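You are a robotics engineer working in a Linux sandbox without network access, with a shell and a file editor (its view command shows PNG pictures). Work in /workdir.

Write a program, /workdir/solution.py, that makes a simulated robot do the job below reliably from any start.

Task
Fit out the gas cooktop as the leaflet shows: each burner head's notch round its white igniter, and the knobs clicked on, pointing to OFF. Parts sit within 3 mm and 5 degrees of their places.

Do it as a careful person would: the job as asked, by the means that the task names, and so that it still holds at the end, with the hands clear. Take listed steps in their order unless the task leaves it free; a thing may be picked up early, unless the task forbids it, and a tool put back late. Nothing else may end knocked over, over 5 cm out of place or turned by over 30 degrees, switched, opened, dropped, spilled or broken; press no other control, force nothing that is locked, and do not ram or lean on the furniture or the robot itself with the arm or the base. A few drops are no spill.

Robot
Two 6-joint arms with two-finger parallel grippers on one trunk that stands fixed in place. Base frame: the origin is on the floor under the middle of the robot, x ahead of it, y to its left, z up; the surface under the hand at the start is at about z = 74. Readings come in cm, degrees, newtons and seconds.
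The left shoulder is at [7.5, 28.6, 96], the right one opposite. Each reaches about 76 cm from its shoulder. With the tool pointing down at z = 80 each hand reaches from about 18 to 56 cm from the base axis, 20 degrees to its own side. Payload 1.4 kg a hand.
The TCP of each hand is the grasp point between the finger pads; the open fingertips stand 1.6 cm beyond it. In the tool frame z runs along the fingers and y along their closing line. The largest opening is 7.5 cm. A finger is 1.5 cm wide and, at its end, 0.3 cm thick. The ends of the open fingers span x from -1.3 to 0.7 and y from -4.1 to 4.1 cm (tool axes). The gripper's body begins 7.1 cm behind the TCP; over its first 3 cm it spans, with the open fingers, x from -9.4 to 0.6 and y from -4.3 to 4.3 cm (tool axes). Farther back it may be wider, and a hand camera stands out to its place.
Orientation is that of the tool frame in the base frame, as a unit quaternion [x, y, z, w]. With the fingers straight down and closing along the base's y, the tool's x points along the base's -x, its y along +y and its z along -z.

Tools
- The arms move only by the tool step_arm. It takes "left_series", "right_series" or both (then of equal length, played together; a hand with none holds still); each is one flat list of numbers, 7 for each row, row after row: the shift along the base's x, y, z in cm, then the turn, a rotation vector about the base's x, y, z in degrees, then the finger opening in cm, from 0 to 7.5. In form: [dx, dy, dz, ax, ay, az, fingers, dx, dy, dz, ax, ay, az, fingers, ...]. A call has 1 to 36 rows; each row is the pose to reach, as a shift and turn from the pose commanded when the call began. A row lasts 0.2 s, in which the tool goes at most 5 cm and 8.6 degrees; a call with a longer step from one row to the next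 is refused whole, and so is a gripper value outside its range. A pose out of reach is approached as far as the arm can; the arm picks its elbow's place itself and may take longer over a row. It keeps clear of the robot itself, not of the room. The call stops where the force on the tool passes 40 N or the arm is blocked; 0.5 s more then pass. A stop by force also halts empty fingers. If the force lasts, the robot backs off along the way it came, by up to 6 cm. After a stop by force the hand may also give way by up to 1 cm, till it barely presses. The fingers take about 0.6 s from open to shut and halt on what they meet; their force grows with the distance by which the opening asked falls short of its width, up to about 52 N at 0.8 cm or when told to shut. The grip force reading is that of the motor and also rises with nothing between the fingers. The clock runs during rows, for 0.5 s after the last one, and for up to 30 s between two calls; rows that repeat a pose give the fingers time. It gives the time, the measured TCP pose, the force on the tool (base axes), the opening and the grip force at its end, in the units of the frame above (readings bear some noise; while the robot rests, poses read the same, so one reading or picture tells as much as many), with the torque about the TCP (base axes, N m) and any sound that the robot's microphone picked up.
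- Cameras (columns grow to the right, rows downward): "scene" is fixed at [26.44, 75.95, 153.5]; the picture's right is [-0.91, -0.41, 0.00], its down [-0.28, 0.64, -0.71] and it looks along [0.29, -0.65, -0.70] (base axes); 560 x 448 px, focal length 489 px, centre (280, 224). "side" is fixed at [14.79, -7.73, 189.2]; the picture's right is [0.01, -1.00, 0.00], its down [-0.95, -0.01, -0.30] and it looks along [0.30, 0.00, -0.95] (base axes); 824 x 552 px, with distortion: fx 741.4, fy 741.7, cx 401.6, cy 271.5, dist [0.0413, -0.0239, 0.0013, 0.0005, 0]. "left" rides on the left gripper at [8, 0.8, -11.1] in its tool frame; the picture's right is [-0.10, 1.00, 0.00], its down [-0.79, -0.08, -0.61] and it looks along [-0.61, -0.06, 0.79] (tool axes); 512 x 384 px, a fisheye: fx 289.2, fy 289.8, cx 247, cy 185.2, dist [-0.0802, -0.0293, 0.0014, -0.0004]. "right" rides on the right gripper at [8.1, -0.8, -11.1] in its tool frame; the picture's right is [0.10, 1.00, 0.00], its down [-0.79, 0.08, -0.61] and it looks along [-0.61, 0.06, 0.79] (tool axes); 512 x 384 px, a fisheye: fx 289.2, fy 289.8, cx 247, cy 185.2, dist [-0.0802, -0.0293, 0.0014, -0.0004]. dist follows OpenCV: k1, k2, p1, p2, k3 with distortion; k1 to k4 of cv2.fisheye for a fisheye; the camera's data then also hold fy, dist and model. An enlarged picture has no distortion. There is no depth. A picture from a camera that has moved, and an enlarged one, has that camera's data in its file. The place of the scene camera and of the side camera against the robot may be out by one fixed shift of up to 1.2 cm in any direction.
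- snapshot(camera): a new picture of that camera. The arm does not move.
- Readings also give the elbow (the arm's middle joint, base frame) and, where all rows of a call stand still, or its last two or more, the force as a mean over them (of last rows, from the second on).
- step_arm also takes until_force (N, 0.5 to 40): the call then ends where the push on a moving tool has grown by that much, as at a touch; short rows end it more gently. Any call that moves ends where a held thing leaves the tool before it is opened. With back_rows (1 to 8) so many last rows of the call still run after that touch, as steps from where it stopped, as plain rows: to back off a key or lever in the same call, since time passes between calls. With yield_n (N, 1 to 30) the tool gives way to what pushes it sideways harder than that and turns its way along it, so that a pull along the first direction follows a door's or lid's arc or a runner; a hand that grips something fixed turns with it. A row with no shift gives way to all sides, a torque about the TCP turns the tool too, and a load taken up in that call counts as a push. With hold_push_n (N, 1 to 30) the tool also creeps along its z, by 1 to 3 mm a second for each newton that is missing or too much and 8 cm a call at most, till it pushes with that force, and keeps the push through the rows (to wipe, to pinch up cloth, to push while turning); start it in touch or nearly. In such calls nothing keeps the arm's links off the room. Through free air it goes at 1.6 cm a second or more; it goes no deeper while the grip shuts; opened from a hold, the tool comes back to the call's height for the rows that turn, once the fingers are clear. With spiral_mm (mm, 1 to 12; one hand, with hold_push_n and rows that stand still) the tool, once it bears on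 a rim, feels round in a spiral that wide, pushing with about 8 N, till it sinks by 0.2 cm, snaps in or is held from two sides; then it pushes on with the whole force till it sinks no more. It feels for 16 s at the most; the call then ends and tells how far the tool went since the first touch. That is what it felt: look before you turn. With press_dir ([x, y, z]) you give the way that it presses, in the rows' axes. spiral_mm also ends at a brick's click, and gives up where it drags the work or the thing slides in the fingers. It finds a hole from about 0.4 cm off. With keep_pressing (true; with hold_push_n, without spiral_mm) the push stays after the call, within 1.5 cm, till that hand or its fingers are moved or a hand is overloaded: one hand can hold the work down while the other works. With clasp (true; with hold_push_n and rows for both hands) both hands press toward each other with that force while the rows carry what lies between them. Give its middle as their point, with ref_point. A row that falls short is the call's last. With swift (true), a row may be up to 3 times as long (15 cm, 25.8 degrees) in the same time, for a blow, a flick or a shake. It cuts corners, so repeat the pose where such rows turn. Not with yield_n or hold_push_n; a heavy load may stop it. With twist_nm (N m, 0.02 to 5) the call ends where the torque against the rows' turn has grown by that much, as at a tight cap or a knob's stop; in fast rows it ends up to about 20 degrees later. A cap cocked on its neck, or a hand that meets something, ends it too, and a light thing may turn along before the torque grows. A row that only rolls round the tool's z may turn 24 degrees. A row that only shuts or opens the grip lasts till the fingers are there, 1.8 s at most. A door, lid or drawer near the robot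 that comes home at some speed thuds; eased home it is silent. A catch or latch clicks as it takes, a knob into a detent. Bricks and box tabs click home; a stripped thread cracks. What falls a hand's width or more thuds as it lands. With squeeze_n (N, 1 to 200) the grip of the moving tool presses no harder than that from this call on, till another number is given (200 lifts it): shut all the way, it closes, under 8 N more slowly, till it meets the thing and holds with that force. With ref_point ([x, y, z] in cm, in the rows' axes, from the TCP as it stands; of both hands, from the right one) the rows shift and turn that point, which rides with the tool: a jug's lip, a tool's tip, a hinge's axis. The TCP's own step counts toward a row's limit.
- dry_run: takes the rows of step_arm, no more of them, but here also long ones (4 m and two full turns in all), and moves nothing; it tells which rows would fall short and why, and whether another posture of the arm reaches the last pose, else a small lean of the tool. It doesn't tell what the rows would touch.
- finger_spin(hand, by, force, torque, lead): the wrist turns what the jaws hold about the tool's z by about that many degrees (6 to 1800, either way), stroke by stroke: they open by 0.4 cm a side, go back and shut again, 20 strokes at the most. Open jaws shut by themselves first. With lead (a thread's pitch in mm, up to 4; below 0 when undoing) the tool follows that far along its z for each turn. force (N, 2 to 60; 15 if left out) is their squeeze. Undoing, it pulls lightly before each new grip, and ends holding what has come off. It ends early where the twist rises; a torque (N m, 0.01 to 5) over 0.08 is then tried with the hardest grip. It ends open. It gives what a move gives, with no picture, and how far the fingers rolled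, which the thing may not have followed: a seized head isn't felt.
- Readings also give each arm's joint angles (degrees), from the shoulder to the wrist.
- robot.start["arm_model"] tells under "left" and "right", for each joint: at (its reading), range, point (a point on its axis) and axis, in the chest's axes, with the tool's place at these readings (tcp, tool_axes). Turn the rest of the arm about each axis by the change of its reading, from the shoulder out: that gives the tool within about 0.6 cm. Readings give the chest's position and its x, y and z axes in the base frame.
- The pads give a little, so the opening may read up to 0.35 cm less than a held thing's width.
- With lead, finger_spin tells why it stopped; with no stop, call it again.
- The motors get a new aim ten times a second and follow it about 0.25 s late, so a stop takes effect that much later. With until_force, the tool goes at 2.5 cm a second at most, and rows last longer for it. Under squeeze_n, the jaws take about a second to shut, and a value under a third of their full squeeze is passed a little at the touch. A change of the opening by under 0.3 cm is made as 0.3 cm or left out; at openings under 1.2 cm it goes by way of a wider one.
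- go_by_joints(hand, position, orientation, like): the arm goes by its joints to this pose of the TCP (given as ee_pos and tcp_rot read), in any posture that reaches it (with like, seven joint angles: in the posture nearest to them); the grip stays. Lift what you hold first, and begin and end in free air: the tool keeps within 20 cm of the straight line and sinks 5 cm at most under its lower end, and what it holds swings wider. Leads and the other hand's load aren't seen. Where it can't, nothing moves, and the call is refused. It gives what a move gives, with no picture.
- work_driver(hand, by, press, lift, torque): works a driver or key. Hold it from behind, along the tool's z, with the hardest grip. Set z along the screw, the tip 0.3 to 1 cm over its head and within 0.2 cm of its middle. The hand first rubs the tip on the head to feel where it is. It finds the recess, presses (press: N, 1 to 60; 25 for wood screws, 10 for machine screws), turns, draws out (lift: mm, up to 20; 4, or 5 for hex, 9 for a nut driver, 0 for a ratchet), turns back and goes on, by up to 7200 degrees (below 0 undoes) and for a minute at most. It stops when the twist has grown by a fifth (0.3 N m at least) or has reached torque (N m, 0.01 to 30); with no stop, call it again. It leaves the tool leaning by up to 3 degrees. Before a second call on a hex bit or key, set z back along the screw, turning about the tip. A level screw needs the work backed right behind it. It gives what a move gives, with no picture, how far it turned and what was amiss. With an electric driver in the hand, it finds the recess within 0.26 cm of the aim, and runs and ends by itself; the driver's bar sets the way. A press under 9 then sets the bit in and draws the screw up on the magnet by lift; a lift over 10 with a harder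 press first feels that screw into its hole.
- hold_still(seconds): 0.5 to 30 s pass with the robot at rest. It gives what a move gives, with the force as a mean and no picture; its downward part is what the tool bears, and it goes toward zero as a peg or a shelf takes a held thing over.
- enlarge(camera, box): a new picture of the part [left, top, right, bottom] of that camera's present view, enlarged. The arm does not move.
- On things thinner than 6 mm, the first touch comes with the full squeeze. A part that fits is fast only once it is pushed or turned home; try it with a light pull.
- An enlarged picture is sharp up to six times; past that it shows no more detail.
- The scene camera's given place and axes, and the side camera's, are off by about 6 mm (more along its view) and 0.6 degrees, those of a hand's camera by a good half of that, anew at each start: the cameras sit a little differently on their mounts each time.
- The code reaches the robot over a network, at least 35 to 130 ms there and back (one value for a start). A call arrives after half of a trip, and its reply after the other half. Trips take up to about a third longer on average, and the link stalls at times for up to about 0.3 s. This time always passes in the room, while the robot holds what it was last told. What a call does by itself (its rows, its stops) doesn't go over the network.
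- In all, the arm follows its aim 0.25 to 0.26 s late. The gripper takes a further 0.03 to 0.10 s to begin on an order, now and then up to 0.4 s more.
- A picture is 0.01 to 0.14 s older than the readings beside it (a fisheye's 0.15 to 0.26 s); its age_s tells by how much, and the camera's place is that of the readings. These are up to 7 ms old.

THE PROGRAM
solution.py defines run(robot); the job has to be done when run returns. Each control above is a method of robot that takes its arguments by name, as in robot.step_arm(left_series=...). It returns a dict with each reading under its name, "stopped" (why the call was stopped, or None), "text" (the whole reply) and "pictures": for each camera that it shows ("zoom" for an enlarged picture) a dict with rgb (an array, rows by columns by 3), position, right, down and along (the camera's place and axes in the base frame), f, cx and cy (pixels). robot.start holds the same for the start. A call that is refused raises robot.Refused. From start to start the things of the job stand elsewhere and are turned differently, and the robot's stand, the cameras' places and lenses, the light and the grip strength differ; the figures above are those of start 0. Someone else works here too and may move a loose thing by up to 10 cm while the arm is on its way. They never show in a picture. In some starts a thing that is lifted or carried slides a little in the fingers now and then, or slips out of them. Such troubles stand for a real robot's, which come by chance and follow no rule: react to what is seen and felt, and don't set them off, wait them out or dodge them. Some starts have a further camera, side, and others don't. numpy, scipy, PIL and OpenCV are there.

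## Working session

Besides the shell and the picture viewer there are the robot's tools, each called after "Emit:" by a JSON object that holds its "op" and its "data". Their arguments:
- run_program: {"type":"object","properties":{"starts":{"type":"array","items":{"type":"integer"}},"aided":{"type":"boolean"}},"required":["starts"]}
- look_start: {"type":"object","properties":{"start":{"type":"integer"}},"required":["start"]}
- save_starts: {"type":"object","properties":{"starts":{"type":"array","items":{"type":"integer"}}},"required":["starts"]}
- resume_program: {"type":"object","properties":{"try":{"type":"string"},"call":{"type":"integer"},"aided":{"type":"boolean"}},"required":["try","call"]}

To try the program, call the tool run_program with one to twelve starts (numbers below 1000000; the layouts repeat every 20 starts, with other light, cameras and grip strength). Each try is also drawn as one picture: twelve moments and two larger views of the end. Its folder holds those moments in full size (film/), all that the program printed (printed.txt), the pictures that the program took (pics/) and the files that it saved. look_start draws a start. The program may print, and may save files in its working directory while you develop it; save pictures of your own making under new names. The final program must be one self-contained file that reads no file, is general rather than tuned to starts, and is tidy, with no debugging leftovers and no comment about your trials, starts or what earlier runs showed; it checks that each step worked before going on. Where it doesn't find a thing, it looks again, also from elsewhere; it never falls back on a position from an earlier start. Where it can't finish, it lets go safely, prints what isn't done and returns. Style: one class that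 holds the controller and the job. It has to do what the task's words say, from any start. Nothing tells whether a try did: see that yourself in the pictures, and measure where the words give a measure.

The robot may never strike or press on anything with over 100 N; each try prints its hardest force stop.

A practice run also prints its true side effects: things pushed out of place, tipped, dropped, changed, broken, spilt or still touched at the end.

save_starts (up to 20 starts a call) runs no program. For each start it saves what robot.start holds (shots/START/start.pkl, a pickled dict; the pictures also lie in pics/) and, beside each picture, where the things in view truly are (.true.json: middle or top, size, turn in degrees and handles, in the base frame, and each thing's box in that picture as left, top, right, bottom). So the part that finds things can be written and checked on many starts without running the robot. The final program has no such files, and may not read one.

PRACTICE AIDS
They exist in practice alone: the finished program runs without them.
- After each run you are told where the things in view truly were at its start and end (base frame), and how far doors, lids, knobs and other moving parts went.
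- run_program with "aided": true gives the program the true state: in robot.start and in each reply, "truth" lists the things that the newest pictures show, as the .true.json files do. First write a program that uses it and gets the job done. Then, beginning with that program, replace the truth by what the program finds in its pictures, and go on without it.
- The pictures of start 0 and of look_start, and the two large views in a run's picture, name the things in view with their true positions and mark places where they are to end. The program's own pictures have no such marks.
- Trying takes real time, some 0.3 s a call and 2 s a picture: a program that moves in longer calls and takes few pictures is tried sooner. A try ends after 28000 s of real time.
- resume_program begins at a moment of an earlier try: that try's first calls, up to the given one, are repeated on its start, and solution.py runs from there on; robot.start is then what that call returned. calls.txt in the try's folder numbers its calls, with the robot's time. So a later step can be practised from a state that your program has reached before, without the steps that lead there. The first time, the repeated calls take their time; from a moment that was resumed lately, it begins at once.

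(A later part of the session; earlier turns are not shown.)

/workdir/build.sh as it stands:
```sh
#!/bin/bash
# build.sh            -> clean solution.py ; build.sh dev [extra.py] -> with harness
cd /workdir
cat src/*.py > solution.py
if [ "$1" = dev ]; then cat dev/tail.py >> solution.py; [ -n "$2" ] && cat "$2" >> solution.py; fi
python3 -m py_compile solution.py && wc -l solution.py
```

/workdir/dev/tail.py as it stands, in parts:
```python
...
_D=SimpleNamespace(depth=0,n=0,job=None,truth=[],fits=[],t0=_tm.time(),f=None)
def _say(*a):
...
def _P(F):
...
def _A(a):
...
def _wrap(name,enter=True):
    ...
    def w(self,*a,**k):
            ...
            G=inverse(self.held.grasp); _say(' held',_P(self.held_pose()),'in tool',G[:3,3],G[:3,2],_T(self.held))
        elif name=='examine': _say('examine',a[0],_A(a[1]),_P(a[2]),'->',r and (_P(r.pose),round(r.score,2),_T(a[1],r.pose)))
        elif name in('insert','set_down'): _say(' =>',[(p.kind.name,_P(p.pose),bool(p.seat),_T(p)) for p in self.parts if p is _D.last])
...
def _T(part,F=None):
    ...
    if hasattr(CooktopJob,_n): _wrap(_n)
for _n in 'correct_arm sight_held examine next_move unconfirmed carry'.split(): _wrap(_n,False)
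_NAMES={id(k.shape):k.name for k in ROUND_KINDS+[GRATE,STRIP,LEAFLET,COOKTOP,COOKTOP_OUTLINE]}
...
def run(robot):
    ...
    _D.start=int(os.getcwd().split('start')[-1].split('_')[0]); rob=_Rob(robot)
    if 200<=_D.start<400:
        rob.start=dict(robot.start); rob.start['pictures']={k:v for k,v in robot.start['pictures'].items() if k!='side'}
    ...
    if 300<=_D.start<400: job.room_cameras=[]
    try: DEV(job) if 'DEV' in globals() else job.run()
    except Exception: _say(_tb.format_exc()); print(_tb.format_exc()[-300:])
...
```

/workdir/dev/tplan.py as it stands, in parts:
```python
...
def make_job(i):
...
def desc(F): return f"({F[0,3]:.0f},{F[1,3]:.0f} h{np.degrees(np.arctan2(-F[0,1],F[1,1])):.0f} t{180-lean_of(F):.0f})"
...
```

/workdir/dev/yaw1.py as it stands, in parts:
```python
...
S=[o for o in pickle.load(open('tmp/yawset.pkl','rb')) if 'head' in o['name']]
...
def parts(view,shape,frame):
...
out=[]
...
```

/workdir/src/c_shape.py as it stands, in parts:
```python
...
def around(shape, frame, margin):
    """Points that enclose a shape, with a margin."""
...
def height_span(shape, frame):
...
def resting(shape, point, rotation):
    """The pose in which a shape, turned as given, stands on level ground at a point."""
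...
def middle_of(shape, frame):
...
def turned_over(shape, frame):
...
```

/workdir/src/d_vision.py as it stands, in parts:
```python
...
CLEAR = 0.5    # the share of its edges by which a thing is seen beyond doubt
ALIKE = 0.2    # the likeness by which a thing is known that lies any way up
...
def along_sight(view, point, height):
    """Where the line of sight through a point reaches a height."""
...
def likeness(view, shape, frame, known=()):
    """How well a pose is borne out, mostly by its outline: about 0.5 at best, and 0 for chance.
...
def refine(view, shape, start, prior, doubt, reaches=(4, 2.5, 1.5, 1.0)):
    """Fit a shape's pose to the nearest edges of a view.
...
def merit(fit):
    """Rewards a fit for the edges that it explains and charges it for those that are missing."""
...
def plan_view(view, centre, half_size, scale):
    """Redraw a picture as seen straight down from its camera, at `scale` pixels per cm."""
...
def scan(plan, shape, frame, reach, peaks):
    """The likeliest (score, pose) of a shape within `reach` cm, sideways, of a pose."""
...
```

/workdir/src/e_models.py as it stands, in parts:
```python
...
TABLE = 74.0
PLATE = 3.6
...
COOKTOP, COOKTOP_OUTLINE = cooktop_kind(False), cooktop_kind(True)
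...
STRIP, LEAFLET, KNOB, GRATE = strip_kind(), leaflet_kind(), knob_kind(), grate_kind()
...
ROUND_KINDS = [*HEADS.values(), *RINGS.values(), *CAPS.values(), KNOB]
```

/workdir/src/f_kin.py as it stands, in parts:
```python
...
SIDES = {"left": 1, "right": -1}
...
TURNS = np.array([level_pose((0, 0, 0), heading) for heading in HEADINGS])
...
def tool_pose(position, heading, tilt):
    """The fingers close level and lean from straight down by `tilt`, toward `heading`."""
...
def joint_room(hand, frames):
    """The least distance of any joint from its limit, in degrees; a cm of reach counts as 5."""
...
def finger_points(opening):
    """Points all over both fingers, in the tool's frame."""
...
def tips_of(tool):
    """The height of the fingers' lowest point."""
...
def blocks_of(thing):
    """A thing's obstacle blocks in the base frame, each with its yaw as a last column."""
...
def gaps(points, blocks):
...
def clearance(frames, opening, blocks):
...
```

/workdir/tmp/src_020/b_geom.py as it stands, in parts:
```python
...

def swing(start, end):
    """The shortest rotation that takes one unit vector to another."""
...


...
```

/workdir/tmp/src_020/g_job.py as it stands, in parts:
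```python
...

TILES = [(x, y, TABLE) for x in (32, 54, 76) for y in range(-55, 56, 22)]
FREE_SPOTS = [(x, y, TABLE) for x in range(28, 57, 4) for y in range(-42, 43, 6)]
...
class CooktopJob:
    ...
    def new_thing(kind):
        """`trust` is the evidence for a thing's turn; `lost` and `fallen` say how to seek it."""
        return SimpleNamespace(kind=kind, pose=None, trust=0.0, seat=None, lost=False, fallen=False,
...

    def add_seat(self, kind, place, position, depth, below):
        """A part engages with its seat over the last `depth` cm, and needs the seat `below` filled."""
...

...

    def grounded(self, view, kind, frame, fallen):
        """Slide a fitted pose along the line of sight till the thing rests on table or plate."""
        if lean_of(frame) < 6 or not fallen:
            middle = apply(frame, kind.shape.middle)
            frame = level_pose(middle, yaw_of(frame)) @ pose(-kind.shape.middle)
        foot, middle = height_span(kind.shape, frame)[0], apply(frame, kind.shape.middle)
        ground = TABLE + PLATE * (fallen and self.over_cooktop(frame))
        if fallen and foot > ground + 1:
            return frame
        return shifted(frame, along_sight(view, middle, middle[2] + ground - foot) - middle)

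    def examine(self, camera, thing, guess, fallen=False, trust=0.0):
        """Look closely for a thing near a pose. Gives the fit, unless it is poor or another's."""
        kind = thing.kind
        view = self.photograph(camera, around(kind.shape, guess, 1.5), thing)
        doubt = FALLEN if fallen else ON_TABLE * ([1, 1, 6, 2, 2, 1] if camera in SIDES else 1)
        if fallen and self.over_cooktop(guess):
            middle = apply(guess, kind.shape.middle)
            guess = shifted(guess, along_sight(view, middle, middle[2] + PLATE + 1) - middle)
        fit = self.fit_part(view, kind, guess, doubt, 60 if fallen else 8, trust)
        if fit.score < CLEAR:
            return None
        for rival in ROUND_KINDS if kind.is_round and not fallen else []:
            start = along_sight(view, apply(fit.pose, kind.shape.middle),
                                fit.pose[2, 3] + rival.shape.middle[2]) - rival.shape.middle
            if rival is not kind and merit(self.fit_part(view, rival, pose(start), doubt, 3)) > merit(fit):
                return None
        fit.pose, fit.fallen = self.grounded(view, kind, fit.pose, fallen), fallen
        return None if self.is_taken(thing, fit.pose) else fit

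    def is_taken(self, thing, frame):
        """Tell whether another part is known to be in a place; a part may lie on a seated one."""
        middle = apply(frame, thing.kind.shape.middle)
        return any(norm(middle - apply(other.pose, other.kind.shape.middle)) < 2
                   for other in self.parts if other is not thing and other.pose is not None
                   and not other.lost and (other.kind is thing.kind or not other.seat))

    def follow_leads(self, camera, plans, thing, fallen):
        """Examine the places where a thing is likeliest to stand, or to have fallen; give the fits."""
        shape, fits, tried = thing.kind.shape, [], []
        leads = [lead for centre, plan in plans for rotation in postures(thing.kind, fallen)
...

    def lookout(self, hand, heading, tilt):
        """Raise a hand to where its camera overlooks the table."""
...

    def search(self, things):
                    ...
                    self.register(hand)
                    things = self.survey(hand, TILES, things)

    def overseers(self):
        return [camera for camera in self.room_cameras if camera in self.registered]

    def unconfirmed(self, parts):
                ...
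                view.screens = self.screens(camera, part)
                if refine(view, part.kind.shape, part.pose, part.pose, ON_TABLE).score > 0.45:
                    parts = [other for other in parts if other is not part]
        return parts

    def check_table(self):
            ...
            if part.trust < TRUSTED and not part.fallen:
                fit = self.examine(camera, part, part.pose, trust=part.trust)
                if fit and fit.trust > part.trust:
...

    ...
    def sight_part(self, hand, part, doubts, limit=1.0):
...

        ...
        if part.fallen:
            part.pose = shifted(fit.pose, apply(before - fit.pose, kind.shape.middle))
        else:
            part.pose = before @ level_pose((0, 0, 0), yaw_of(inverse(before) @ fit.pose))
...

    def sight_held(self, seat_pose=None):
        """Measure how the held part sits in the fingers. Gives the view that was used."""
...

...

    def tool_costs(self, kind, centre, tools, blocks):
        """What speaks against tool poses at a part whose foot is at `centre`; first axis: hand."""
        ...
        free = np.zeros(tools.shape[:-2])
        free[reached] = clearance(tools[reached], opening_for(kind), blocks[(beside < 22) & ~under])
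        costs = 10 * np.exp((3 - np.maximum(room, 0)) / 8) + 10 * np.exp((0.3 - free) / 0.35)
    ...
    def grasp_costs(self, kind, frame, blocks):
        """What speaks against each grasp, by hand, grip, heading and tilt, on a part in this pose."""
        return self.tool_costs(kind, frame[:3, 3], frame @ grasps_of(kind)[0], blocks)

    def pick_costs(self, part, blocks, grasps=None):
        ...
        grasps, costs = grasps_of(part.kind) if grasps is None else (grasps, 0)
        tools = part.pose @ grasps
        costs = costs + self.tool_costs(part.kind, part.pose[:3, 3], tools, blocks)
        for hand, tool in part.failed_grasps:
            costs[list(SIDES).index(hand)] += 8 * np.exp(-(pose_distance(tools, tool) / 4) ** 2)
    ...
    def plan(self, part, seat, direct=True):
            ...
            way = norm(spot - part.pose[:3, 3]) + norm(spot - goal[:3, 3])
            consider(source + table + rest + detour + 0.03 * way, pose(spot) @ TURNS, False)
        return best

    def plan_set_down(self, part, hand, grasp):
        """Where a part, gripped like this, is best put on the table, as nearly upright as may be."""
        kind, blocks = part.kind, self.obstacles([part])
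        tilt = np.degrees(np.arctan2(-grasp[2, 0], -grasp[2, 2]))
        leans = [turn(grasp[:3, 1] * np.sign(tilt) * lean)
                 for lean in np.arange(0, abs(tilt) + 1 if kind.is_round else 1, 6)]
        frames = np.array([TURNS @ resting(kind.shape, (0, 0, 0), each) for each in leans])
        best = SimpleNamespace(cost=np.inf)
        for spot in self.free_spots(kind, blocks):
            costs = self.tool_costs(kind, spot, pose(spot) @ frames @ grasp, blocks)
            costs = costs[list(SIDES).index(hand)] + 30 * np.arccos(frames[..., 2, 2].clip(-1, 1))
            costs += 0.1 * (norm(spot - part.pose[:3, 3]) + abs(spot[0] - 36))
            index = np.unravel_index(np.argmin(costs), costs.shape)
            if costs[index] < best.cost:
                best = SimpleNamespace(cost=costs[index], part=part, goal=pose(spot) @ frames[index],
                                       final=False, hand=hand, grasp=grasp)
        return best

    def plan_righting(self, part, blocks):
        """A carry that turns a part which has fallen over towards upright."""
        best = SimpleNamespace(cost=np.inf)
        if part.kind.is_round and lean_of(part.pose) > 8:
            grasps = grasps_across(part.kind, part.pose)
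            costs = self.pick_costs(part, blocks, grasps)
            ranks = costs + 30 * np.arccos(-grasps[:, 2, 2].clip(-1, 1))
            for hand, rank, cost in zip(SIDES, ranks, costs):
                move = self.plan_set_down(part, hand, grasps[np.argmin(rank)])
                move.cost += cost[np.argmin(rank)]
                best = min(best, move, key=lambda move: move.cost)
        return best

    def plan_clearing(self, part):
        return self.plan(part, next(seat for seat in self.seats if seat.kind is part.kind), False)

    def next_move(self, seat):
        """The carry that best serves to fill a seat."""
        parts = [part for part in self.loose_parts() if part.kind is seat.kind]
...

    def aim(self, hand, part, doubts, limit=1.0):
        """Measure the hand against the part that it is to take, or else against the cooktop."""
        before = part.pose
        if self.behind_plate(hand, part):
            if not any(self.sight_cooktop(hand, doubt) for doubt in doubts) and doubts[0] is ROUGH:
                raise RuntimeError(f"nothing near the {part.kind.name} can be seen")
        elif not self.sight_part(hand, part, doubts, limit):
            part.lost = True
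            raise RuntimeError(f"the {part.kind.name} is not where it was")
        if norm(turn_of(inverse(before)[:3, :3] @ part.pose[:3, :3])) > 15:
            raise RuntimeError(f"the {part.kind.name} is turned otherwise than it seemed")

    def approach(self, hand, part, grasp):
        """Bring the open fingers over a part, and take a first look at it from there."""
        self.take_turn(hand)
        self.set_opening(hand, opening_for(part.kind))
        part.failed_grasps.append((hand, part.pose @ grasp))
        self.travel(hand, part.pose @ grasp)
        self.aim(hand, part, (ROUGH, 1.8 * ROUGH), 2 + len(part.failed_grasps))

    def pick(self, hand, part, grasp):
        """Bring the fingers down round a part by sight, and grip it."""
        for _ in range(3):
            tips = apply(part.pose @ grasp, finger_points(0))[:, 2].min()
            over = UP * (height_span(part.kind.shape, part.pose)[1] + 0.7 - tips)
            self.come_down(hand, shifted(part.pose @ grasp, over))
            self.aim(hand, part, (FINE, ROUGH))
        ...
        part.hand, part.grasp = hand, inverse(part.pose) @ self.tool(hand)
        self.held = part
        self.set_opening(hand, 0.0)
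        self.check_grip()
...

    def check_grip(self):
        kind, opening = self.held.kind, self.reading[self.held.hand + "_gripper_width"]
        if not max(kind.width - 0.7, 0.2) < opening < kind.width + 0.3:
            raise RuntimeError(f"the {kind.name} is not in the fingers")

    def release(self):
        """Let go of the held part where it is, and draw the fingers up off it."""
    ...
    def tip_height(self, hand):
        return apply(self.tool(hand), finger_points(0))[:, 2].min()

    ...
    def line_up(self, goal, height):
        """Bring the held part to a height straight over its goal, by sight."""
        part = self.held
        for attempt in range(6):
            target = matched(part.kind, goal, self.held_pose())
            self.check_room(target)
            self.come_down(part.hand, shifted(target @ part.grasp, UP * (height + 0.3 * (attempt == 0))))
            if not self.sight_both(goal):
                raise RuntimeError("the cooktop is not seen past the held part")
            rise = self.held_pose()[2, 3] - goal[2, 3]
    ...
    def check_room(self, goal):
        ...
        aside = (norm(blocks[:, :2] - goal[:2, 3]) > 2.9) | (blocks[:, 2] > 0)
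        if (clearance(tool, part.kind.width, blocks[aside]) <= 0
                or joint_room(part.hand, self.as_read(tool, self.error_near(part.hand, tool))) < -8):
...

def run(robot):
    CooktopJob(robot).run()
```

```bash
cd /workdir && python3 - <<'E'
def sub(a,b,n=1,fn='src/g_job.py'):
    s=open(fn).read(); assert s.count(a)>=1,(fn,a); assert n==0 or s.count(a)==n,(fn,a,s.count(a)); open(fn,'w').write(s.replace(a,b))
def between(a,b,new,fn='src/g_job.py'):
    s=open(fn).read(); i=s.index(a); j=s.index(b,i); open(fn,'w').write(s[:i]+new+s[j:])
sub('for x in (32, 54, 76) for y','for x in (29, 52, 75) for y')
between('''        """`trust` is the evidence for a thing's turn;''','    def add_seat','''        """What is known of a thing.

        trust: the evidence for how it is turned.
        lost: it is no longer where its pose says.
        fallen: it may lie any way up, in one of its `postures`.
        mirages: places where it was seen from afar but was not.
        """
        return SimpleNamespace(kind=kind, pose=None, trust=0.0, seat=None, lost=False, fallen=False,
                               postures=[], mirages=[], set_downs=0, failed_grasps=[])

''')
between('    def grounded(self','    def lookout(self','''    def grounded(self, view, kind, frame, fallen):
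        """Slide a fitted pose along the line of sight till the thing rests on table or plate."""
        middle = middle_of(kind.shape, frame)
        if kind.reversible and lean_of(frame) > 90:
            frame = turned_over(kind.shape, frame)
        if lean_of(frame) < 6 or not fallen:
            frame = level_pose(middle, yaw_of(frame)) @ pose(-kind.shape.middle)
        foot = height_span(kind.shape, frame)[0]
        ground = TABLE + PLATE * (fallen and self.over_cooktop(frame))
        if fallen and foot > ground + 1 and self.over_cooktop(frame):
            return frame
        return shifted(frame, along_sight(view, middle, middle[2] + ground - foot) - middle)

    def examine(self, camera, thing, guess, trust=0.0):
        """Look closely for a thing that stands near a pose. Gives the fit, unless poor or another's."""
        kind = thing.kind
        view = self.photograph(camera, around(kind.shape, guess, 1.5), thing)
        doubt = ON_TABLE * ([1, 1, 6, 2, 2, 1] if camera in SIDES else 1)
        fit = self.fit_part(view, kind, guess, doubt, 8, trust)
        if fit.score < CLEAR:
            return None
        for rival in ROUND_KINDS if kind.is_round else []:
            start = along_sight(view, middle_of(kind.shape, fit.pose),
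                                fit.pose[2, 3] + rival.shape.middle[2]) - rival.shape.middle
            if rival is not kind and merit(self.fit_part(view, rival, pose(start), doubt, 3)) > merit(fit):
                return None
        fit.pose = self.grounded(view, kind, fit.pose, False)
        return None if self.is_taken(thing, fit.pose) else fit

    def examine_fallen(self, camera, part, guesses):
        """Look closely for a part in several poses at one place. Gives the fits, likeliest first."""
        kind, shape = part.kind, part.kind.shape
        view = self.photograph(camera, around(shape, guesses[0], 3), part)
        known = [(COOKTOP_OUTLINE.shape, self.cooktop.pose)]
        known += [(thing.kind.shape, thing.pose) for thing in (self.strip, *self.parts)
                  if thing is not part and thing.pose is not None and not thing.lost]

        def try_out(guess):
            fit = self.fit_part(view, kind, guess, FALLEN, 25)
            fit.likeness = likeness(view, shape, fit.pose, known) - 0.02 * (lean_of(fit.pose) > 6)
            fit.likeness -= 0.2 * sum(norm(middle_of(shape, fit.pose) - mirage) < 2.5
                                      for mirage in part.mirages)
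            fit.pose = self.grounded(view, kind, fit.pose, True)
            return fit

        fits = []
        for guess in guesses:
            middle = middle_of(shape, guess)
            raised = shifted(guess, along_sight(view, middle, middle[2] + PLATE + 0.5) - middle)
            fits.append(try_out(raised if self.over_cooktop(raised) else guess))
        if kind.is_round:
            fits.append(try_out(turned_over(shape, max(fits, key=lambda fit: fit.likeness).pose)))
        return sorted((fit for fit in fits if fit.likeness > ALIKE and not self.is_taken(part, fit.pose)),
                      key=lambda fit: -fit.likeness)

    def is_taken(self, thing, frame):
        """Tell whether another part is known to be in a place; a part may lie on a seated one."""
        middle = middle_of(thing.kind.shape, frame)
        return any(norm(middle - middle_of(other.kind.shape, other.pose)) < 2
                   for other in self.parts if other is not thing and other.pose is not None
                   and not other.lost and (other.kind is thing.kind or not other.seat))

    def leads(self, plans, thing):
        """The few places where a thing is likeliest to be, each as a list of its likeliest poses."""
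        shape, places = thing.kind.shape, []
        matches = [match for centre, plan in plans for rotation in postures(thing.kind, thing.fallen)
                   for match in scan(plan, shape, resting(shape, centre, rotation), 12.5, 8)]
        barred = np.vstack([blocks_of(self.leaflet), blocks_of(self.cooktop)[:0 if thing.fallen else 1]])
        for score, frame in sorted(matches, key=lambda match: -match[0])[:1500]:
            middle = middle_of(shape, frame)
            same = [poses for poses in places if norm(middle_of(shape, poses[0]) - middle) < 2.2]
            if same:
                if len(same[0]) < 6 and all(other[:3, 2] @ frame[:3, 2] < 0.9 for other in same[0]):
                    same[0].append(frame)
            elif (len(places) < 7 and (score > 0.2 or not places) and gaps(middle, barred)[0].min() > 0
                  and not self.is_taken(thing, frame)):
                places.append([frame])
        return places

    def seek(self, camera, plans, thing):
        """Follow up the leads for a thing, and take note of where it is. Tells whether it was found."""
        best = []
        for poses in self.leads(plans, thing):
            if not thing.fallen:
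                best = list(filter(None, [self.examine(camera, thing, poses[0])]))
            else:
                best = max(best, self.examine_fallen(camera, thing, poses),
                           key=lambda fits: fits[0].likeness if fits else 0)
            if best and (not thing.fallen or best[0].likeness > 2 * ALIKE):
                break
        if best:
            thing.pose, thing.trust, thing.lost = best[0].pose, best[0].trust, False
            thing.postures = [fit.pose for fit in best]
        return bool(best)

    def survey(self, camera, centres, things):
        """Seek things in a camera's view of square tiles. Gives those that were not found."""
        plans = [(centre, plan_view(self.photograph(camera, square(centre, 19)), centre, 24, 10))
                 for centre in centres if self.in_view(camera, centre)]
        return [thing for thing in things if not self.seek(camera, plans, thing)]

''')
sub('''                    things = self.survey(hand, TILES, things)

''','''                    things = self.survey(hand, TILES, things)
        for thing in things:
            thing.fallen = True

''')
sub('''                if refine(view, part.kind.shape, part.pose, part.pose, ON_TABLE).score > 0.45:
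''','''                fit = refine(view, part.kind.shape, part.pose, part.pose, ON_TABLE)
                if fit.score > 0.45 or (part.fallen and likeness(view, part.kind.shape, fit.pose) > ALIKE):
''')
sub('fit = self.examine(camera, part, part.pose, trust=part.trust)','fit = self.examine(camera, part, part.pose, part.trust)')
sub('''    def sight_held(self, seat_pose=None):''','''    def inspect(self, hand, part):
        """Let a hand's camera choose among the ways in which a fallen part may lie."""
        kind = part.kind
        view = self.photograph(hand, around(kind.shape, part.pose, 4.5), part)
        fits = [self.fit_part(view, kind, guess, 1.5 * ROUGH, 80) for guess in part.postures]
        part.pose = part.postures[np.argmax([likeness(view, kind.shape, fit.pose) for fit in fits])]
        part.postures = []

    def sight_held(self, seat_pose=None):''')
sub('''            part.pose = shifted(fit.pose, apply(before - fit.pose, kind.shape.middle))
''','''            part.pose = shifted(fit.pose, middle_of(kind.shape, before - fit.pose))
''')
# ---- planning
sub('''    def tool_costs(self, kind, centre, tools, blocks):''','''    def tool_costs(self, opening, centre, tools, blocks):''')
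sub('clearance(tools[reached], opening_for(kind), blocks','clearance(tools[reached], opening, blocks')
sub('return self.tool_costs(kind, frame[:3, 3], frame @ grasps_of(kind)[0], blocks)','return self.tool_costs(opening_for(kind), frame[:3, 3], frame @ grasps_of(kind)[0], blocks)')
sub('''        tools = part.pose @ grasps
        costs = costs + self.tool_costs(part.kind, part.pose[:3, 3], tools, blocks)
''','''        tools, opening = part.pose @ grasps, opening_for(part.kind, grasps.reshape(-1, 4, 4)[0])
        costs = costs + self.tool_costs(opening, part.pose[:3, 3], tools, blocks)
''')
between('    def plan_set_down(self','    def plan_clearing','''    def plan_set_down(self, part, hand, grasp):
        """Where a part, gripped like this, is best put on the table, as nearly upright as may be.

        A part that has to be left on its side needs room to roll.
        """
        kind, blocks = part.kind, self.obstacles([part])
        rotations = [np.eye(3)] + [(tool_pose((0, 0, 0), 0, tilt) @ inverse(grasp))[:3, :3]
                                   for tilt in range(-45, 61, 5) if kind.is_round]
        frames = np.array([TURNS @ resting(kind.shape, (0, 0, 0), each) for each in rotations])
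        leans = np.degrees(np.arccos(frames[..., 2, 2].clip(-1, 1)))
        best = SimpleNamespace(cost=np.inf)
        for spot in self.free_spots(kind, blocks):
            costs = self.tool_costs(opening_for(kind, grasp), spot, pose(spot) @ frames @ grasp, blocks)
            costs = costs[list(SIDES).index(hand)] + 0.5 * leans
            costs += 2 * (leans > 50) * max(0, 13 - gaps(spot, blocks[:-1])[0].min())
            costs += 0.1 * (norm(spot - part.pose[:3, 3]) + abs(spot[0] - 36))
            index = np.unravel_index(np.argmin(costs), costs.shape)
            if costs[index] < best.cost:
                best = SimpleNamespace(cost=costs[index], part=part, goal=pose(spot) @ frames[index],
                                       final=False, hand=hand, grasp=grasp)
        return best

    def plan_righting(self, part, blocks):
        """A carry that turns a fallen part towards upright, or takes it to where that can be done."""
        best = SimpleNamespace(cost=np.inf)
        for by_faces in (False, True) if part.kind.is_round and lean_of(part.pose) > 8 else ():
            grasps = level_grasps(part.kind, part.pose, by_faces)
            for hand, costs in zip(SIDES, self.pick_costs(part, blocks, grasps) if len(grasps) else ()):
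                index = np.argmin(costs + 30 * np.arccos(-grasps[:, 2, 2].clip(-1, 1)))
                if costs[index] < best.cost:
                    move = self.plan_set_down(part, hand, grasps[index])
                    move.cost += costs[index]
                    best = min(best, move, key=lambda move: move.cost)
        return best

''')
# ---- handling
between('    def aim(self','    def pick(self','''    def aim(self, hand, part, doubts, limit=1.0):
        """Measure the hand against the part that it is to take, or else against the cooktop."""
        before = part.pose
        if self.behind_plate(hand, part):
            if not any(self.sight_cooktop(hand, doubt) for doubt in doubts) and doubts[0] is ROUGH:
                raise RuntimeError(f"nothing near the {part.kind.name} can be seen")
            return
        if part.fallen and part.postures:
            self.inspect(hand, part)
        part.fallen = part.fallen and (lean_of(part.pose) > 1 or self.over_cooktop(part.pose))
        if not self.sight_part(hand, part, doubts, limit):
            part.lost, part.fallen = True, part.fallen or was_fallen
            part.mirages.append(middle_of(part.kind.shape, part.pose))
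            raise RuntimeError(f"the {part.kind.name} is not where it was")
        if norm(turn_of(inverse(before)[:3, :3] @ part.pose[:3, :3])) > 15:
            raise RuntimeError(f"the {part.kind.name} is turned otherwise than it seemed")

    def approach(self, hand, part, grasp):
        """Bring the open fingers over a part, and take a first look at it from there."""
        self.take_turn(hand)
        self.set_opening(hand, opening_for(part.kind, grasp))
        part.failed_grasps.append((hand, part.pose @ grasp))
        self.travel(hand, part.pose @ grasp)
        self.aim(hand, part, (ROUGH, 1.8 * ROUGH), 2 + len(part.failed_grasps))

''')
sub('''        before = part.pose
        if self.behind_plate(hand, part):''','''        before, was_fallen = part.pose, part.fallen
        if self.behind_plate(hand, part):''')
sub('part.lost, part.fallen = True, part.fallen or was_fallen','part.lost, part.fallen = True, was_fallen')
sub('''            tips = apply(part.pose @ grasp, finger_points(0))[:, 2].min()
            over = UP * (height_span(part.kind.shape, part.pose)[1] + 0.7 - tips)
''','''            over = UP * (height_span(part.kind.shape, part.pose)[1] + 0.7 - tips_of(part.pose @ grasp))
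''')
sub('''        kind, opening = self.held.kind, self.reading[self.held.hand + "_gripper_width"]
        if not max(kind.width - 0.7, 0.2) < opening < kind.width + 0.3:
            raise RuntimeError(f"the {kind.name} is not in the fingers")''','''        part, width = self.held, width_in(self.held.kind, self.held.grasp)
        if not max(width - 0.7, 0.2) < self.reading[part.hand + "_gripper_width"] < width + 0.3:
            raise RuntimeError(f"the {part.kind.name} is not in the fingers")''')
sub('''        self.set_opening(hand, opening_for(part.kind))
        self.raise_tips''','''        self.set_opening(hand, opening_for(part.kind, part.grasp))
        self.raise_tips''')
sub('return apply(self.tool(hand), finger_points(0))[:, 2].min()','return tips_of(self.tool(hand))')
sub('clearance(tool, part.kind.width, blocks[aside])','clearance(tool, width_in(part.kind, part.grasp), blocks[aside])')
sub('''        part = self.held
        self.check_grip()
        part.pose = self.held_pose()
        move = self.plan_set_down(part, part.hand, part.grasp)
        if np.isfinite(move.cost):
            self.set_down(move.goal)
''','''        part = self.held
        part.pose = self.held_pose()
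        if self.reading[part.hand + "_gripper_width"] > 0.2:
            move = self.plan_set_down(part, part.hand, part.grasp)
            if np.isfinite(move.cost):
                self.set_down(move.goal)
''')
E
grep -n "def put_aside" -A32 src/g_job.py
```

```text
922:    def put_aside(self):
923-        part = self.held
924-        part.pose = self.held_pose()
925-        if self.reading[part.hand + "_gripper_width"] > 0.2:
926-            move = self.plan_set_down(part, part.hand, part.grasp)
927-            if np.isfinite(move.cost):
928-                self.set_down(move.goal)
929-
930-    def recover(self):
931-        """After a step went wrong: put down what is held, and draw the hands up clear of the work."""
932-        for step in (self.put_aside, self.give_up_held):
933-            if self.held:
934-                self.attempt(step)
935-        for hand in SIDES:
936-            if hand not in self.parked:
937-                self.attempt(self.back_off, hand)
938-
939-    def give_up_held(self):
940-        """Let go of a part that has slipped or cannot be carried on, as low down as may be."""
941-        part = self.held
942-        part.lost = part.fallen = True
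943-        try:
944-            if self.reading[part.hand + "_gripper_width"] > 0.2:
945-                self.sink(part.hand, 20)
946-        finally:
947-            self.release()
948-
949-    def back_off(self, hand):
950-        """Rise over whatever lies near, even a part that has fallen on top of it."""
951-        beside, above = gaps(self.tool(hand)[:3, 3], self.obstacles())
952-        near = self.tool(hand)[2, 3] - above[beside < 5].min()
953-        self.raise_tips(hand, min(near, TABLE + 12) + 3)
954-
```

```bash
cd /workdir && python3 - <<'E'
def sub(a,b,n=1,fn='src/g_job.py'):
    s=open(fn).read(); assert s.count(a)>=1,(fn,a); assert n==0 or s.count(a)==n,(fn,a,s.count(a)); open(fn,'w').write(s.replace(a,b))
def between(a,b,new,fn='src/g_job.py'):
    s=open(fn).read(); i=s.index(a); j=s.index(b,i); open(fn,'w').write(s[:i]+new+s[j:])
between('    def check_grip(self):','    def release(self):','''    def has_grip(self):
        width = width_in(self.held.kind, self.held.grasp)
        return max(width - 0.7, 0.2) < self.reading[self.held.hand + "_gripper_width"] < width + 0.3

    def check_grip(self):
        if not self.has_grip():
            raise RuntimeError(f"the {self.held.kind.name} is not in the fingers")

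''')
between('    def put_aside(self):','    def give_up_held','''    def put_aside(self):
        part = self.held
        part.pose = self.held_pose()
        move = self.plan_set_down(part, part.hand, part.grasp)
        if np.isfinite(move.cost):
            self.set_down(move.goal)

    def recover(self):
        """After a step went wrong: put down what is held, and draw the hands up clear of the work."""
        if self.held and self.has_grip():
            self.attempt(self.put_aside)
        if self.held:
            self.attempt(self.give_up_held)
        for hand in SIDES:
            if hand not in self.parked:
                self.attempt(self.back_off, hand)

''')
sub('''        return sorted((fit for fit in fits if fit.likeness > ALIKE and not self.is_taken(part, fit.pose)),
                      key=lambda fit: -fit.likeness)
''','''        kept = []
        for fit in sorted(fits, key=lambda fit: -fit.likeness):
            if (fit.likeness > (ALIKE / 2 if kept else ALIKE) and not self.is_taken(part, fit.pose)
                    and leans_otherwise(fit.pose, [other.pose for other in kept])):
                kept.append(fit)
        return kept
''')
sub('all(other[:3, 2] @ frame[:3, 2] < 0.9 for other in same[0])','leans_otherwise(frame, same[0])')
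sub('''def swing(start, end):''','''def leans_otherwise(frame, others):
    return all(other[:3, 2] @ frame[:3, 2] < 0.9 for other in others)


def swing(start, end):''',fn='src/b_geom.py')
sub('if part.fallen and part.postures:','if len(part.postures) > 1:')
sub('''        self.held = part
        self.set_opening(hand, 0.0)''','''        self.held, part.postures, part.mirages = part, [], []
        self.set_opening(hand, 0.0)''')
# harness
f='dev/tail.py'
sub("""        elif name=='examine': _say(""","""        elif name=='examine_fallen': _say('examine_fallen',a[0],_A(a[1]),_P(a[2][0]),len(a[2]),'->',[(_P(q.pose),float(round(q.likeness,2))) for q in r],r and _T(a[1],r[0].pose))
        elif name=='inspect': _say('inspect ->',_P(a[1].pose),_T(a[1]))
        elif name=='seek': r and _say('FOUND',a[0],_A(a[2]),_P(a[2].pose),_T(a[2]))
        elif name=='examine': _say(""",fn=f)
sub("'correct_arm sight_held examine next_move","'correct_arm sight_held examine examine_fallen inspect seek next_move",fn=f)
sub("""def run(robot):
    import os""","""def _drops(job):
    rnd=np.random.default_rng(_D.start); done=set(); trav=job.travel
    def travel(hand,goal):
        part=job.held
        if part is None or id(part) in done: return trav(hand,goal)
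        done.add(id(part))
        if rnd.random()>(0.25 if part.kind is GRATE or part.kind.reversible else 0.65): return trav(hand,goal)
        T=job.tool(hand); frames,_=job.route(hand,goal,job.arm_error[hand])
        if rnd.random()<0.3 or part.kind is GRATE:
            k=rnd.integers(1,len(frames)); job.go(hand,frames[0]); job.play(hand,[job.as_read(F,job.arm_error[hand]) for F in frames[1:k+1]]); how='route'
        else:
            best=None
            for _ in range(400):
                p=np.array([np.clip(T[0,3]+rnd.uniform(-12,4),30,56),np.clip(T[1,3]+rnd.uniform(-6,6),-42,42),84.5])
                F=tool_pose(p,rnd.uniform(-180,180),rnd.uniform(-75,75)); lean=lean_of(F@inverse(part.grasp))
                if joint_room(hand,F)>8 and clearance(F,7.5,job.obstacles([part]))>1.5 and not job.over_cooktop(F):
                    c=abs(lean-115)+rnd.uniform(0,25)
                    if best is None or c<best[0]: best=c,F,lean
            if best is None: return trav(hand,goal)
            trav(hand,best[1]); how=f'tumble {best[2]:.0f}'
        _say('DROP',part.kind.name,how,_P(job.held_pose()))
        job.set_opening(hand,7.5); job.play(hand,[job.read_pose(hand)]*3); job.nudge(hand,UP*2); job.set_opening(hand,0.0)
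        raise RuntimeError('forced drop')
    job.travel=travel
def run(robot):
    import os""",fn=f)
sub("    if 200<=_D.start<400:","    if 200<=_D.start<500:",fn=f)
sub("    try: DEV(job)","    if 400<=_D.start<600: _drops(job)\n    try: DEV(job)",fn=f)
E
./build.sh dev && python3 -c "import solution" && cat > tmp/t1.py <<'E'
exec(open('/workdir/dev/tplan.py').read().split("if __name__")[0])
def load(run,i):
    j=make_job(i); S=pickle.load(open(f'/workdir/runs/{run}/state.pkl','rb'))
    j.cooktop.pose,j.leaflet.pose,j.strip.pose=S['cooktop'],S['leaflet'],S['strip']
    for p,F in zip(j.parts,S['parts']): p.pose=F
    return j
for run,i,k in(('020_start203',3,1),('020_start216',16,1)):
    j=load(run,i); p=j.parts[k]; print(p.pose[:3,3],lean_of(p.pose))
    for _ in range(4):
        t=time.time(); m=j.plan(p,j.seats[k]); print(f'{time.time()-t:.1f}s',m.cost)
        if not np.isfinite(m.cost): break
        print(m.hand,desc(p.pose@m.grasp),width_in(p.kind,m.grasp),'->',desc(m.goal@m.grasp),lean_of(m.goal),m.final)
        p.pose=m.goal; p.set_downs+=1
        if m.final: break
E
python3 tmp/t1.py
```

```text
2149 solution.py
[18.89 41.66 74.  ] 0.0
3.1s 22.002435337784583
left (19,42 h21 t24) 4.3999999999999995 -> (36,12 h-120 t24) 0.0 False
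0.2s 1.3635902385915895
left (36,12 h-50 t35) 4.3999999999999995 -> (56,3 h-30 t35) 0.0 True
[39.7  -8.98 76.16] 89.7839506298044
6.3s 73.43711467147807
right (40,-11 h35 t55) 2.5 -> (32,17 h80 t50) 89.882920156037 False
2.8s inf
```

```bash
cd /workdir && python3 - <<'E'
def sub(a,b,n=1,fn='src/g_job.py'):
    s=open(fn).read(); assert s.count(a)>=1,(fn,a); assert n==0 or s.count(a)==n,(fn,a,s.count(a)); open(fn,'w').write(s.replace(a,b))
sub('''pose(spot) @ TURNS, False)
        return best
''','''pose(spot) @ TURNS, False)
        return best if np.isfinite(best.cost) else self.plan_righting(part, blocks)
''')
E
python3 tmp/t1.py; cat > tmp/t2.py <<'E'
exec(open('/workdir/dev/tplan.py').read().split("if __name__")[0])
rnd=np.random.default_rng(int(sys.argv[1]))
for n in range(int(sys.argv[2])):
    i=rnd.integers(20); j=make_job(i); k=rnd.choice([0,1,4,5,8,9])
    for q,s in list(zip(j.parts,j.seats))[:k]: q.pose=j.seat_pose(s); q.seat=s
    p=j.parts[k]; P0=p.pose.copy(); blocks=j.obstacles([p])
    lean=rnd.choice([0,90,90,180]); 
    while True:
        c=P0[:3,3]+np.r_[rnd.uniform(-9,9,2),0]
        F=resting(p.kind.shape,c,turn(UP*rnd.uniform(0,360))@turn([0,lean,0])@turn(UP*rnd.uniform(0,360)))
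        if gaps(apply(F,p.kind.shape.points),blocks[1:-1])[0].min()>0.1 and c[0]>20 and abs(c[1])<52: break
    p.pose=F; out=[]; t=time.time()
    for _ in range(6):
        m=j.next_move(j.seats[k])
        if m is None or (m.part is not p and m.part.kind is p.kind):
            if m is not None and len(out)<6: m.part.pose=j.seat_pose(j.seats[9]);m.part.seat=j.seats[9]; continue
            out.append('NONE'); break
        q=m.part; out.append(f"{'' if q is p else 'other'}{m.hand[0]}{m.cost:.0f}{'f' if width_in(q.kind,m.grasp)!=q.kind.width else ''}>l{lean_of(m.goal):.0f}"+('' if m.final else f'({m.goal[0,3]:.0f},{m.goal[1,3]:.0f})'))
        q.pose=m.goal; q.set_downs+=1
        if 1<lean_of(m.goal)<50: q.pose=level_pose((*m.goal[:2,3],74),yaw_of(m.goal))
        if m.final: break
    print(i,p.kind.name[:1]+p.kind.name.split()[-1],c[:2].round(),f'l{lean} gap{gaps(apply(F,p.kind.shape.points),blocks[:-1])[0].min():.1f}',' '.join(out),f'{time.time()-t:.0f}s',flush=True)
E
(timeout 550 python3 tmp/t2.py 1 30 > tmp/o1.txt &  timeout 550 python3 tmp/t2.py 2 30 > tmp/o2.txt; wait); cat tmp/o1.txt tmp/o2.txt
```

```text
[18.89 41.66 74.  ] 0.0
3.0s 22.002435337784583
left (19,42 h21 t24) 4.3999999999999995 -> (36,12 h-120 t24) 0.0 False
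0.2s 1.3635902385915895
left (36,12 h-50 t35) 4.3999999999999995 -> (56,3 h-30 t35) 0.0 True
[39.7  -8.98 76.16] 89.7839506298044
5.6s 73.43711467147807
right (40,-11 h35 t55) 2.5 -> (32,17 h80 t50) 89.882920156037 False
14.5s 10.317327752068246
left (33,18 h-10 t25) 4.3999999999999995 -> (36,19 h-80 t50) 14.92556487837792 False
0.1s 15.541912791230267
right (36,18 h-35 t13) 4.3999999999999995 -> (58,-19 h40 t20) 0.0 True
9 scap [ 33. -36.] l180 gap10.9 r46>l85(32,-35) r4>l0 9s
19 shead [41. 27.] l180 gap0.7 l48>l85(32,41) l22>l0(36,6) r1>l0 12s
16 scap [ 66. -52.] l180 gap0.1 r80>l85(36,-41) r3>l0 6s
6 cknob [69. 19.] l90 gap0.7 NONE 1s
13 scap [31. 10.] l180 gap10.0 r49>l85(36,-25) r3>l0 8s
15 cknob [37. 22.] l0 gap10.4 l10>l0(40,0) r1>l0 17s
19 shead [42. 34.] l90 gap0.5 l24>l0(28,0) r1>l0 4s
4 cknob [52. 43.] l0 gap2.3 l1>l0 1s
17 cknob [37.  4.] l90 gap2.8 r20>l0(36,6) l1>l0 13s
1 lhead [61. 27.] l90 gap6.3 l5>l0(36,24) l4>l0 5s
6 scap [ 46. -39.] l0 gap11.8 r1>l0 1s
16 lhead [28. -0.] l0 gap7.9 r3>l0 1s
3 cknob [39. 48.] l180 gap1.5 l50>l85(32,41) l19>l0 14s
2 shead [38. 45.] l90 gap5.1 l13>l0(32,-6) r1>l0 5s
11 lcap [ 40. -52.] l0 gap21.4 r3>l0 1s
2 cknob [37. 38.] l90 gap4.6 l14>l0(36,6) r1>l0 18s
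11 lhead [31.  3.] l0 gap9.7 r6>l0 2s
9 cknob [38. 10.] l90 gap3.5 l13>l15(36,12) r1>l0 14s
9 lcap [ 59. -45.] l90 gap2.5 r51f>l89(31,-30) r7>l0 4s
5 cknob [36. 30.] l90 gap11.1 l25>l0(40,6) r1>l0 13s
0 scap [ 53. -32.] l180 gap8.0 r47>l85(36,-29) r3>l0 3s
13 cknob [37. 31.] l0 gap4.8 l1>l0 1s
12 lcap [ 55. -47.] l90 gap12.1 r23>l0(36,-18) l1>l0 3s
7 cknob [56. 22.] l90 gap2.7 l43>l0 13s
7 lhead [27. -7.] l180 gap6.6 l49>l85(32,41) l23>l0(56,36) l1>l0 7s
6 cknob [63. 25.] l0 gap5.6 l2>l0 2s
11 scap [ 57. -24.] l90 gap2.3 r18>l10(36,-24) r1>l0 5s
17 cknob [24. 19.] l90 gap4.7 l39>l65(32,37) l7>l0 7s
1 scap [31. -6.] l180 gap10.9 r46>l85(32,-7) r4>l0 4s
12 scap [ 63. -29.] l0 gap0.3 r1>l0 1s
16 shead [52. 24.] l0 gap4.0 l9>l0(36,0) r0>l0 7s
5 lcap [ 38. -39.] l90 gap19.8 r26>l0(36,-18) l2>l0 5s
17 cknob [39. 10.] l180 gap1.3 r48>l85(36,-25) r17>l0 10s
6 lcap [ 50. -29.] l0 gap3.4 r2>l0 1s
9 cknob [40. 11.] l0 gap1.4 l9>l0(36,0) r1>l0 17s
8 lhead [31. 33.] l90 gap10.2 l4>l0 2s
10 lhead [26. 35.] l90 gap5.7 l12>l0(36,42) l1>l0 6s
14 cknob [57. 21.] l180 gap5.7 l48>l85(35,43) l19>l0 6s
19 shead [35. 26.] l90 gap6.2 l10>l15(36,24) r3>l0 8s
3 scap [ 57. -12.] l90 gap3.0 r23>l0(36,-12) l1>l0 5s
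3 scap [ 44. -13.] l90 gap4.0 l9>l0 1s
19 cknob [59. 45.] l90 gap14.4 l35>l55(55,42) l13>l20(52,42) l1>l0 19s
9 lhead [35. -8.] l90 gap3.7 l10>l10(36,36) l2>l0 10s
16 cknob [31. 20.] l90 gap8.8 l13>l0(36,0) r1>l0 19s
9 cknob [28. 10.] l90 gap8.2 l18>l0(36,-6) r1>l0 14s
1 cknob [66. 41.] l0 gap12.1 l12>l0(40,0) r1>l0 12s
4 cknob [40. 10.] l90 gap1.4 r12>l0(36,6) l1>l0 14s
1 cknob [67. 43.] l180 gap14.5 l47>l85(36,41) l17>l0 5s
7 scap [ 46. -29.] l0 gap4.3 r1>l0 2s
19 scap [ 65. -33.] l0 gap5.2 r1>l0 1s
3 lcap [ 63. -17.] l90 gap4.1 r24>l20(40,-18) l1>l0 7s
16 cknob [36. 20.] l90 gap3.6 l12>l0(36,18) l1>l0 15s
14 shead [35. 11.] l180 gap3.7 l49>l85(35,43) l22>l0(36,-6) r1>l0 8s
3 lhead [33. 17.] l90 gap2.9 l11>l0 2s
3 scap [ 42. -22.] l180 gap8.6 r46>l85(36,-25) r2>l0 5s
13 lcap [ 51. -15.] l180 gap1.1 r45>l85(36,-25) r8>l0 6s
19 shead [38. 19.] l90 gap3.5 r24>l0(36,-6) r1>l0 4s
14 cknob [52. 16.] l90 gap0.5 l55f>l88(35,41) l35>l0 18s
19 lcap [ 24. -29.] l90 gap4.3 r3>l0 1s
7 scap [ 55. -34.] l90 gap3.4 r29>l45(48,-36) r1>l0 6s
```

```bash
cd /workdir && python3 - <<'E'
def sub(a,b,n=1,fn='src/g_job.py'):
    s=open(fn).read(); assert s.count(a)>=1,(fn,a); assert n==0 or s.count(a)==n,(fn,a,s.count(a)); open(fn,'w').write(s.replace(a,b))
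sub('''            costs += 2 * (leans > 50) * max(0, 13 - gaps(spot, blocks[:-1])[0].min())
''','''            room = min(gaps(spot, blocks[:-1])[0].min(), 50 - abs(spot[1]))
            costs += 2 * (leans > 50) * max(0, 13 - room)
''')
E
./build.sh dev && python3 -c "import solution" && cat dev/sm.py
```

```text
2150 solution.py
# sm.py RUNPREFIX : summary of runs
import sys,glob,re
for d in sorted(sum((glob.glob(f'/workdir/runs/{a}*') for a in sys.argv[1:]),[])):
    try: L=open(d+'/notes.txt').read().split('\n')
    except Exception: continue
    S=lambda s:s.replace('large ','L').replace('small ','s').replace('burner ','').replace('flame ','').replace('control ','')
    end=[l for l in L if ' END ' in l]; F=[]; low=[]; tr=[]; mv=[]
    for l in L:
        n=l[1:l.find(']')]
        m=re.search(r' F\[([^\]]*)\]',l)
        if m: F.append((round(sum(float(x)**2 for x in m.group(1).split())**.5),n))
        m=re.search(r'find (.*) s([\d.]+) c(\d+)',l)
        if m and int(n)>45 and float(m.group(2))<0.5: low.append(f'{n}:{S(m.group(1))}{m.group(2)[1:]}')
        if 'TROUBLE' in l: tr.append(n+':'+S(l.split('TROUBLE in ')[1])[:70].replace('the ',''))
        if 'Traceback' in l: tr.append(n+':CRASH')
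        m=re.search(r'\]\s+(?:pick|approach)( \w+ .*?) T\(',l) if 'approach' in l or d[-30:].split('/')[-1]<'014' else None
        if m: mv.append(n+':'+S(m.group(1))[1]+S(m.group(1)).split()[-1][:2])
    print(d.split('/')[-1],end[0] if end else 'no end','maxF',sorted(F)[-3:])
    print('  picks',' '.join(mv))
    if low: print('  low',len(low),' '.join(low[:14]))
    for t in tr: print('  !',t)
```

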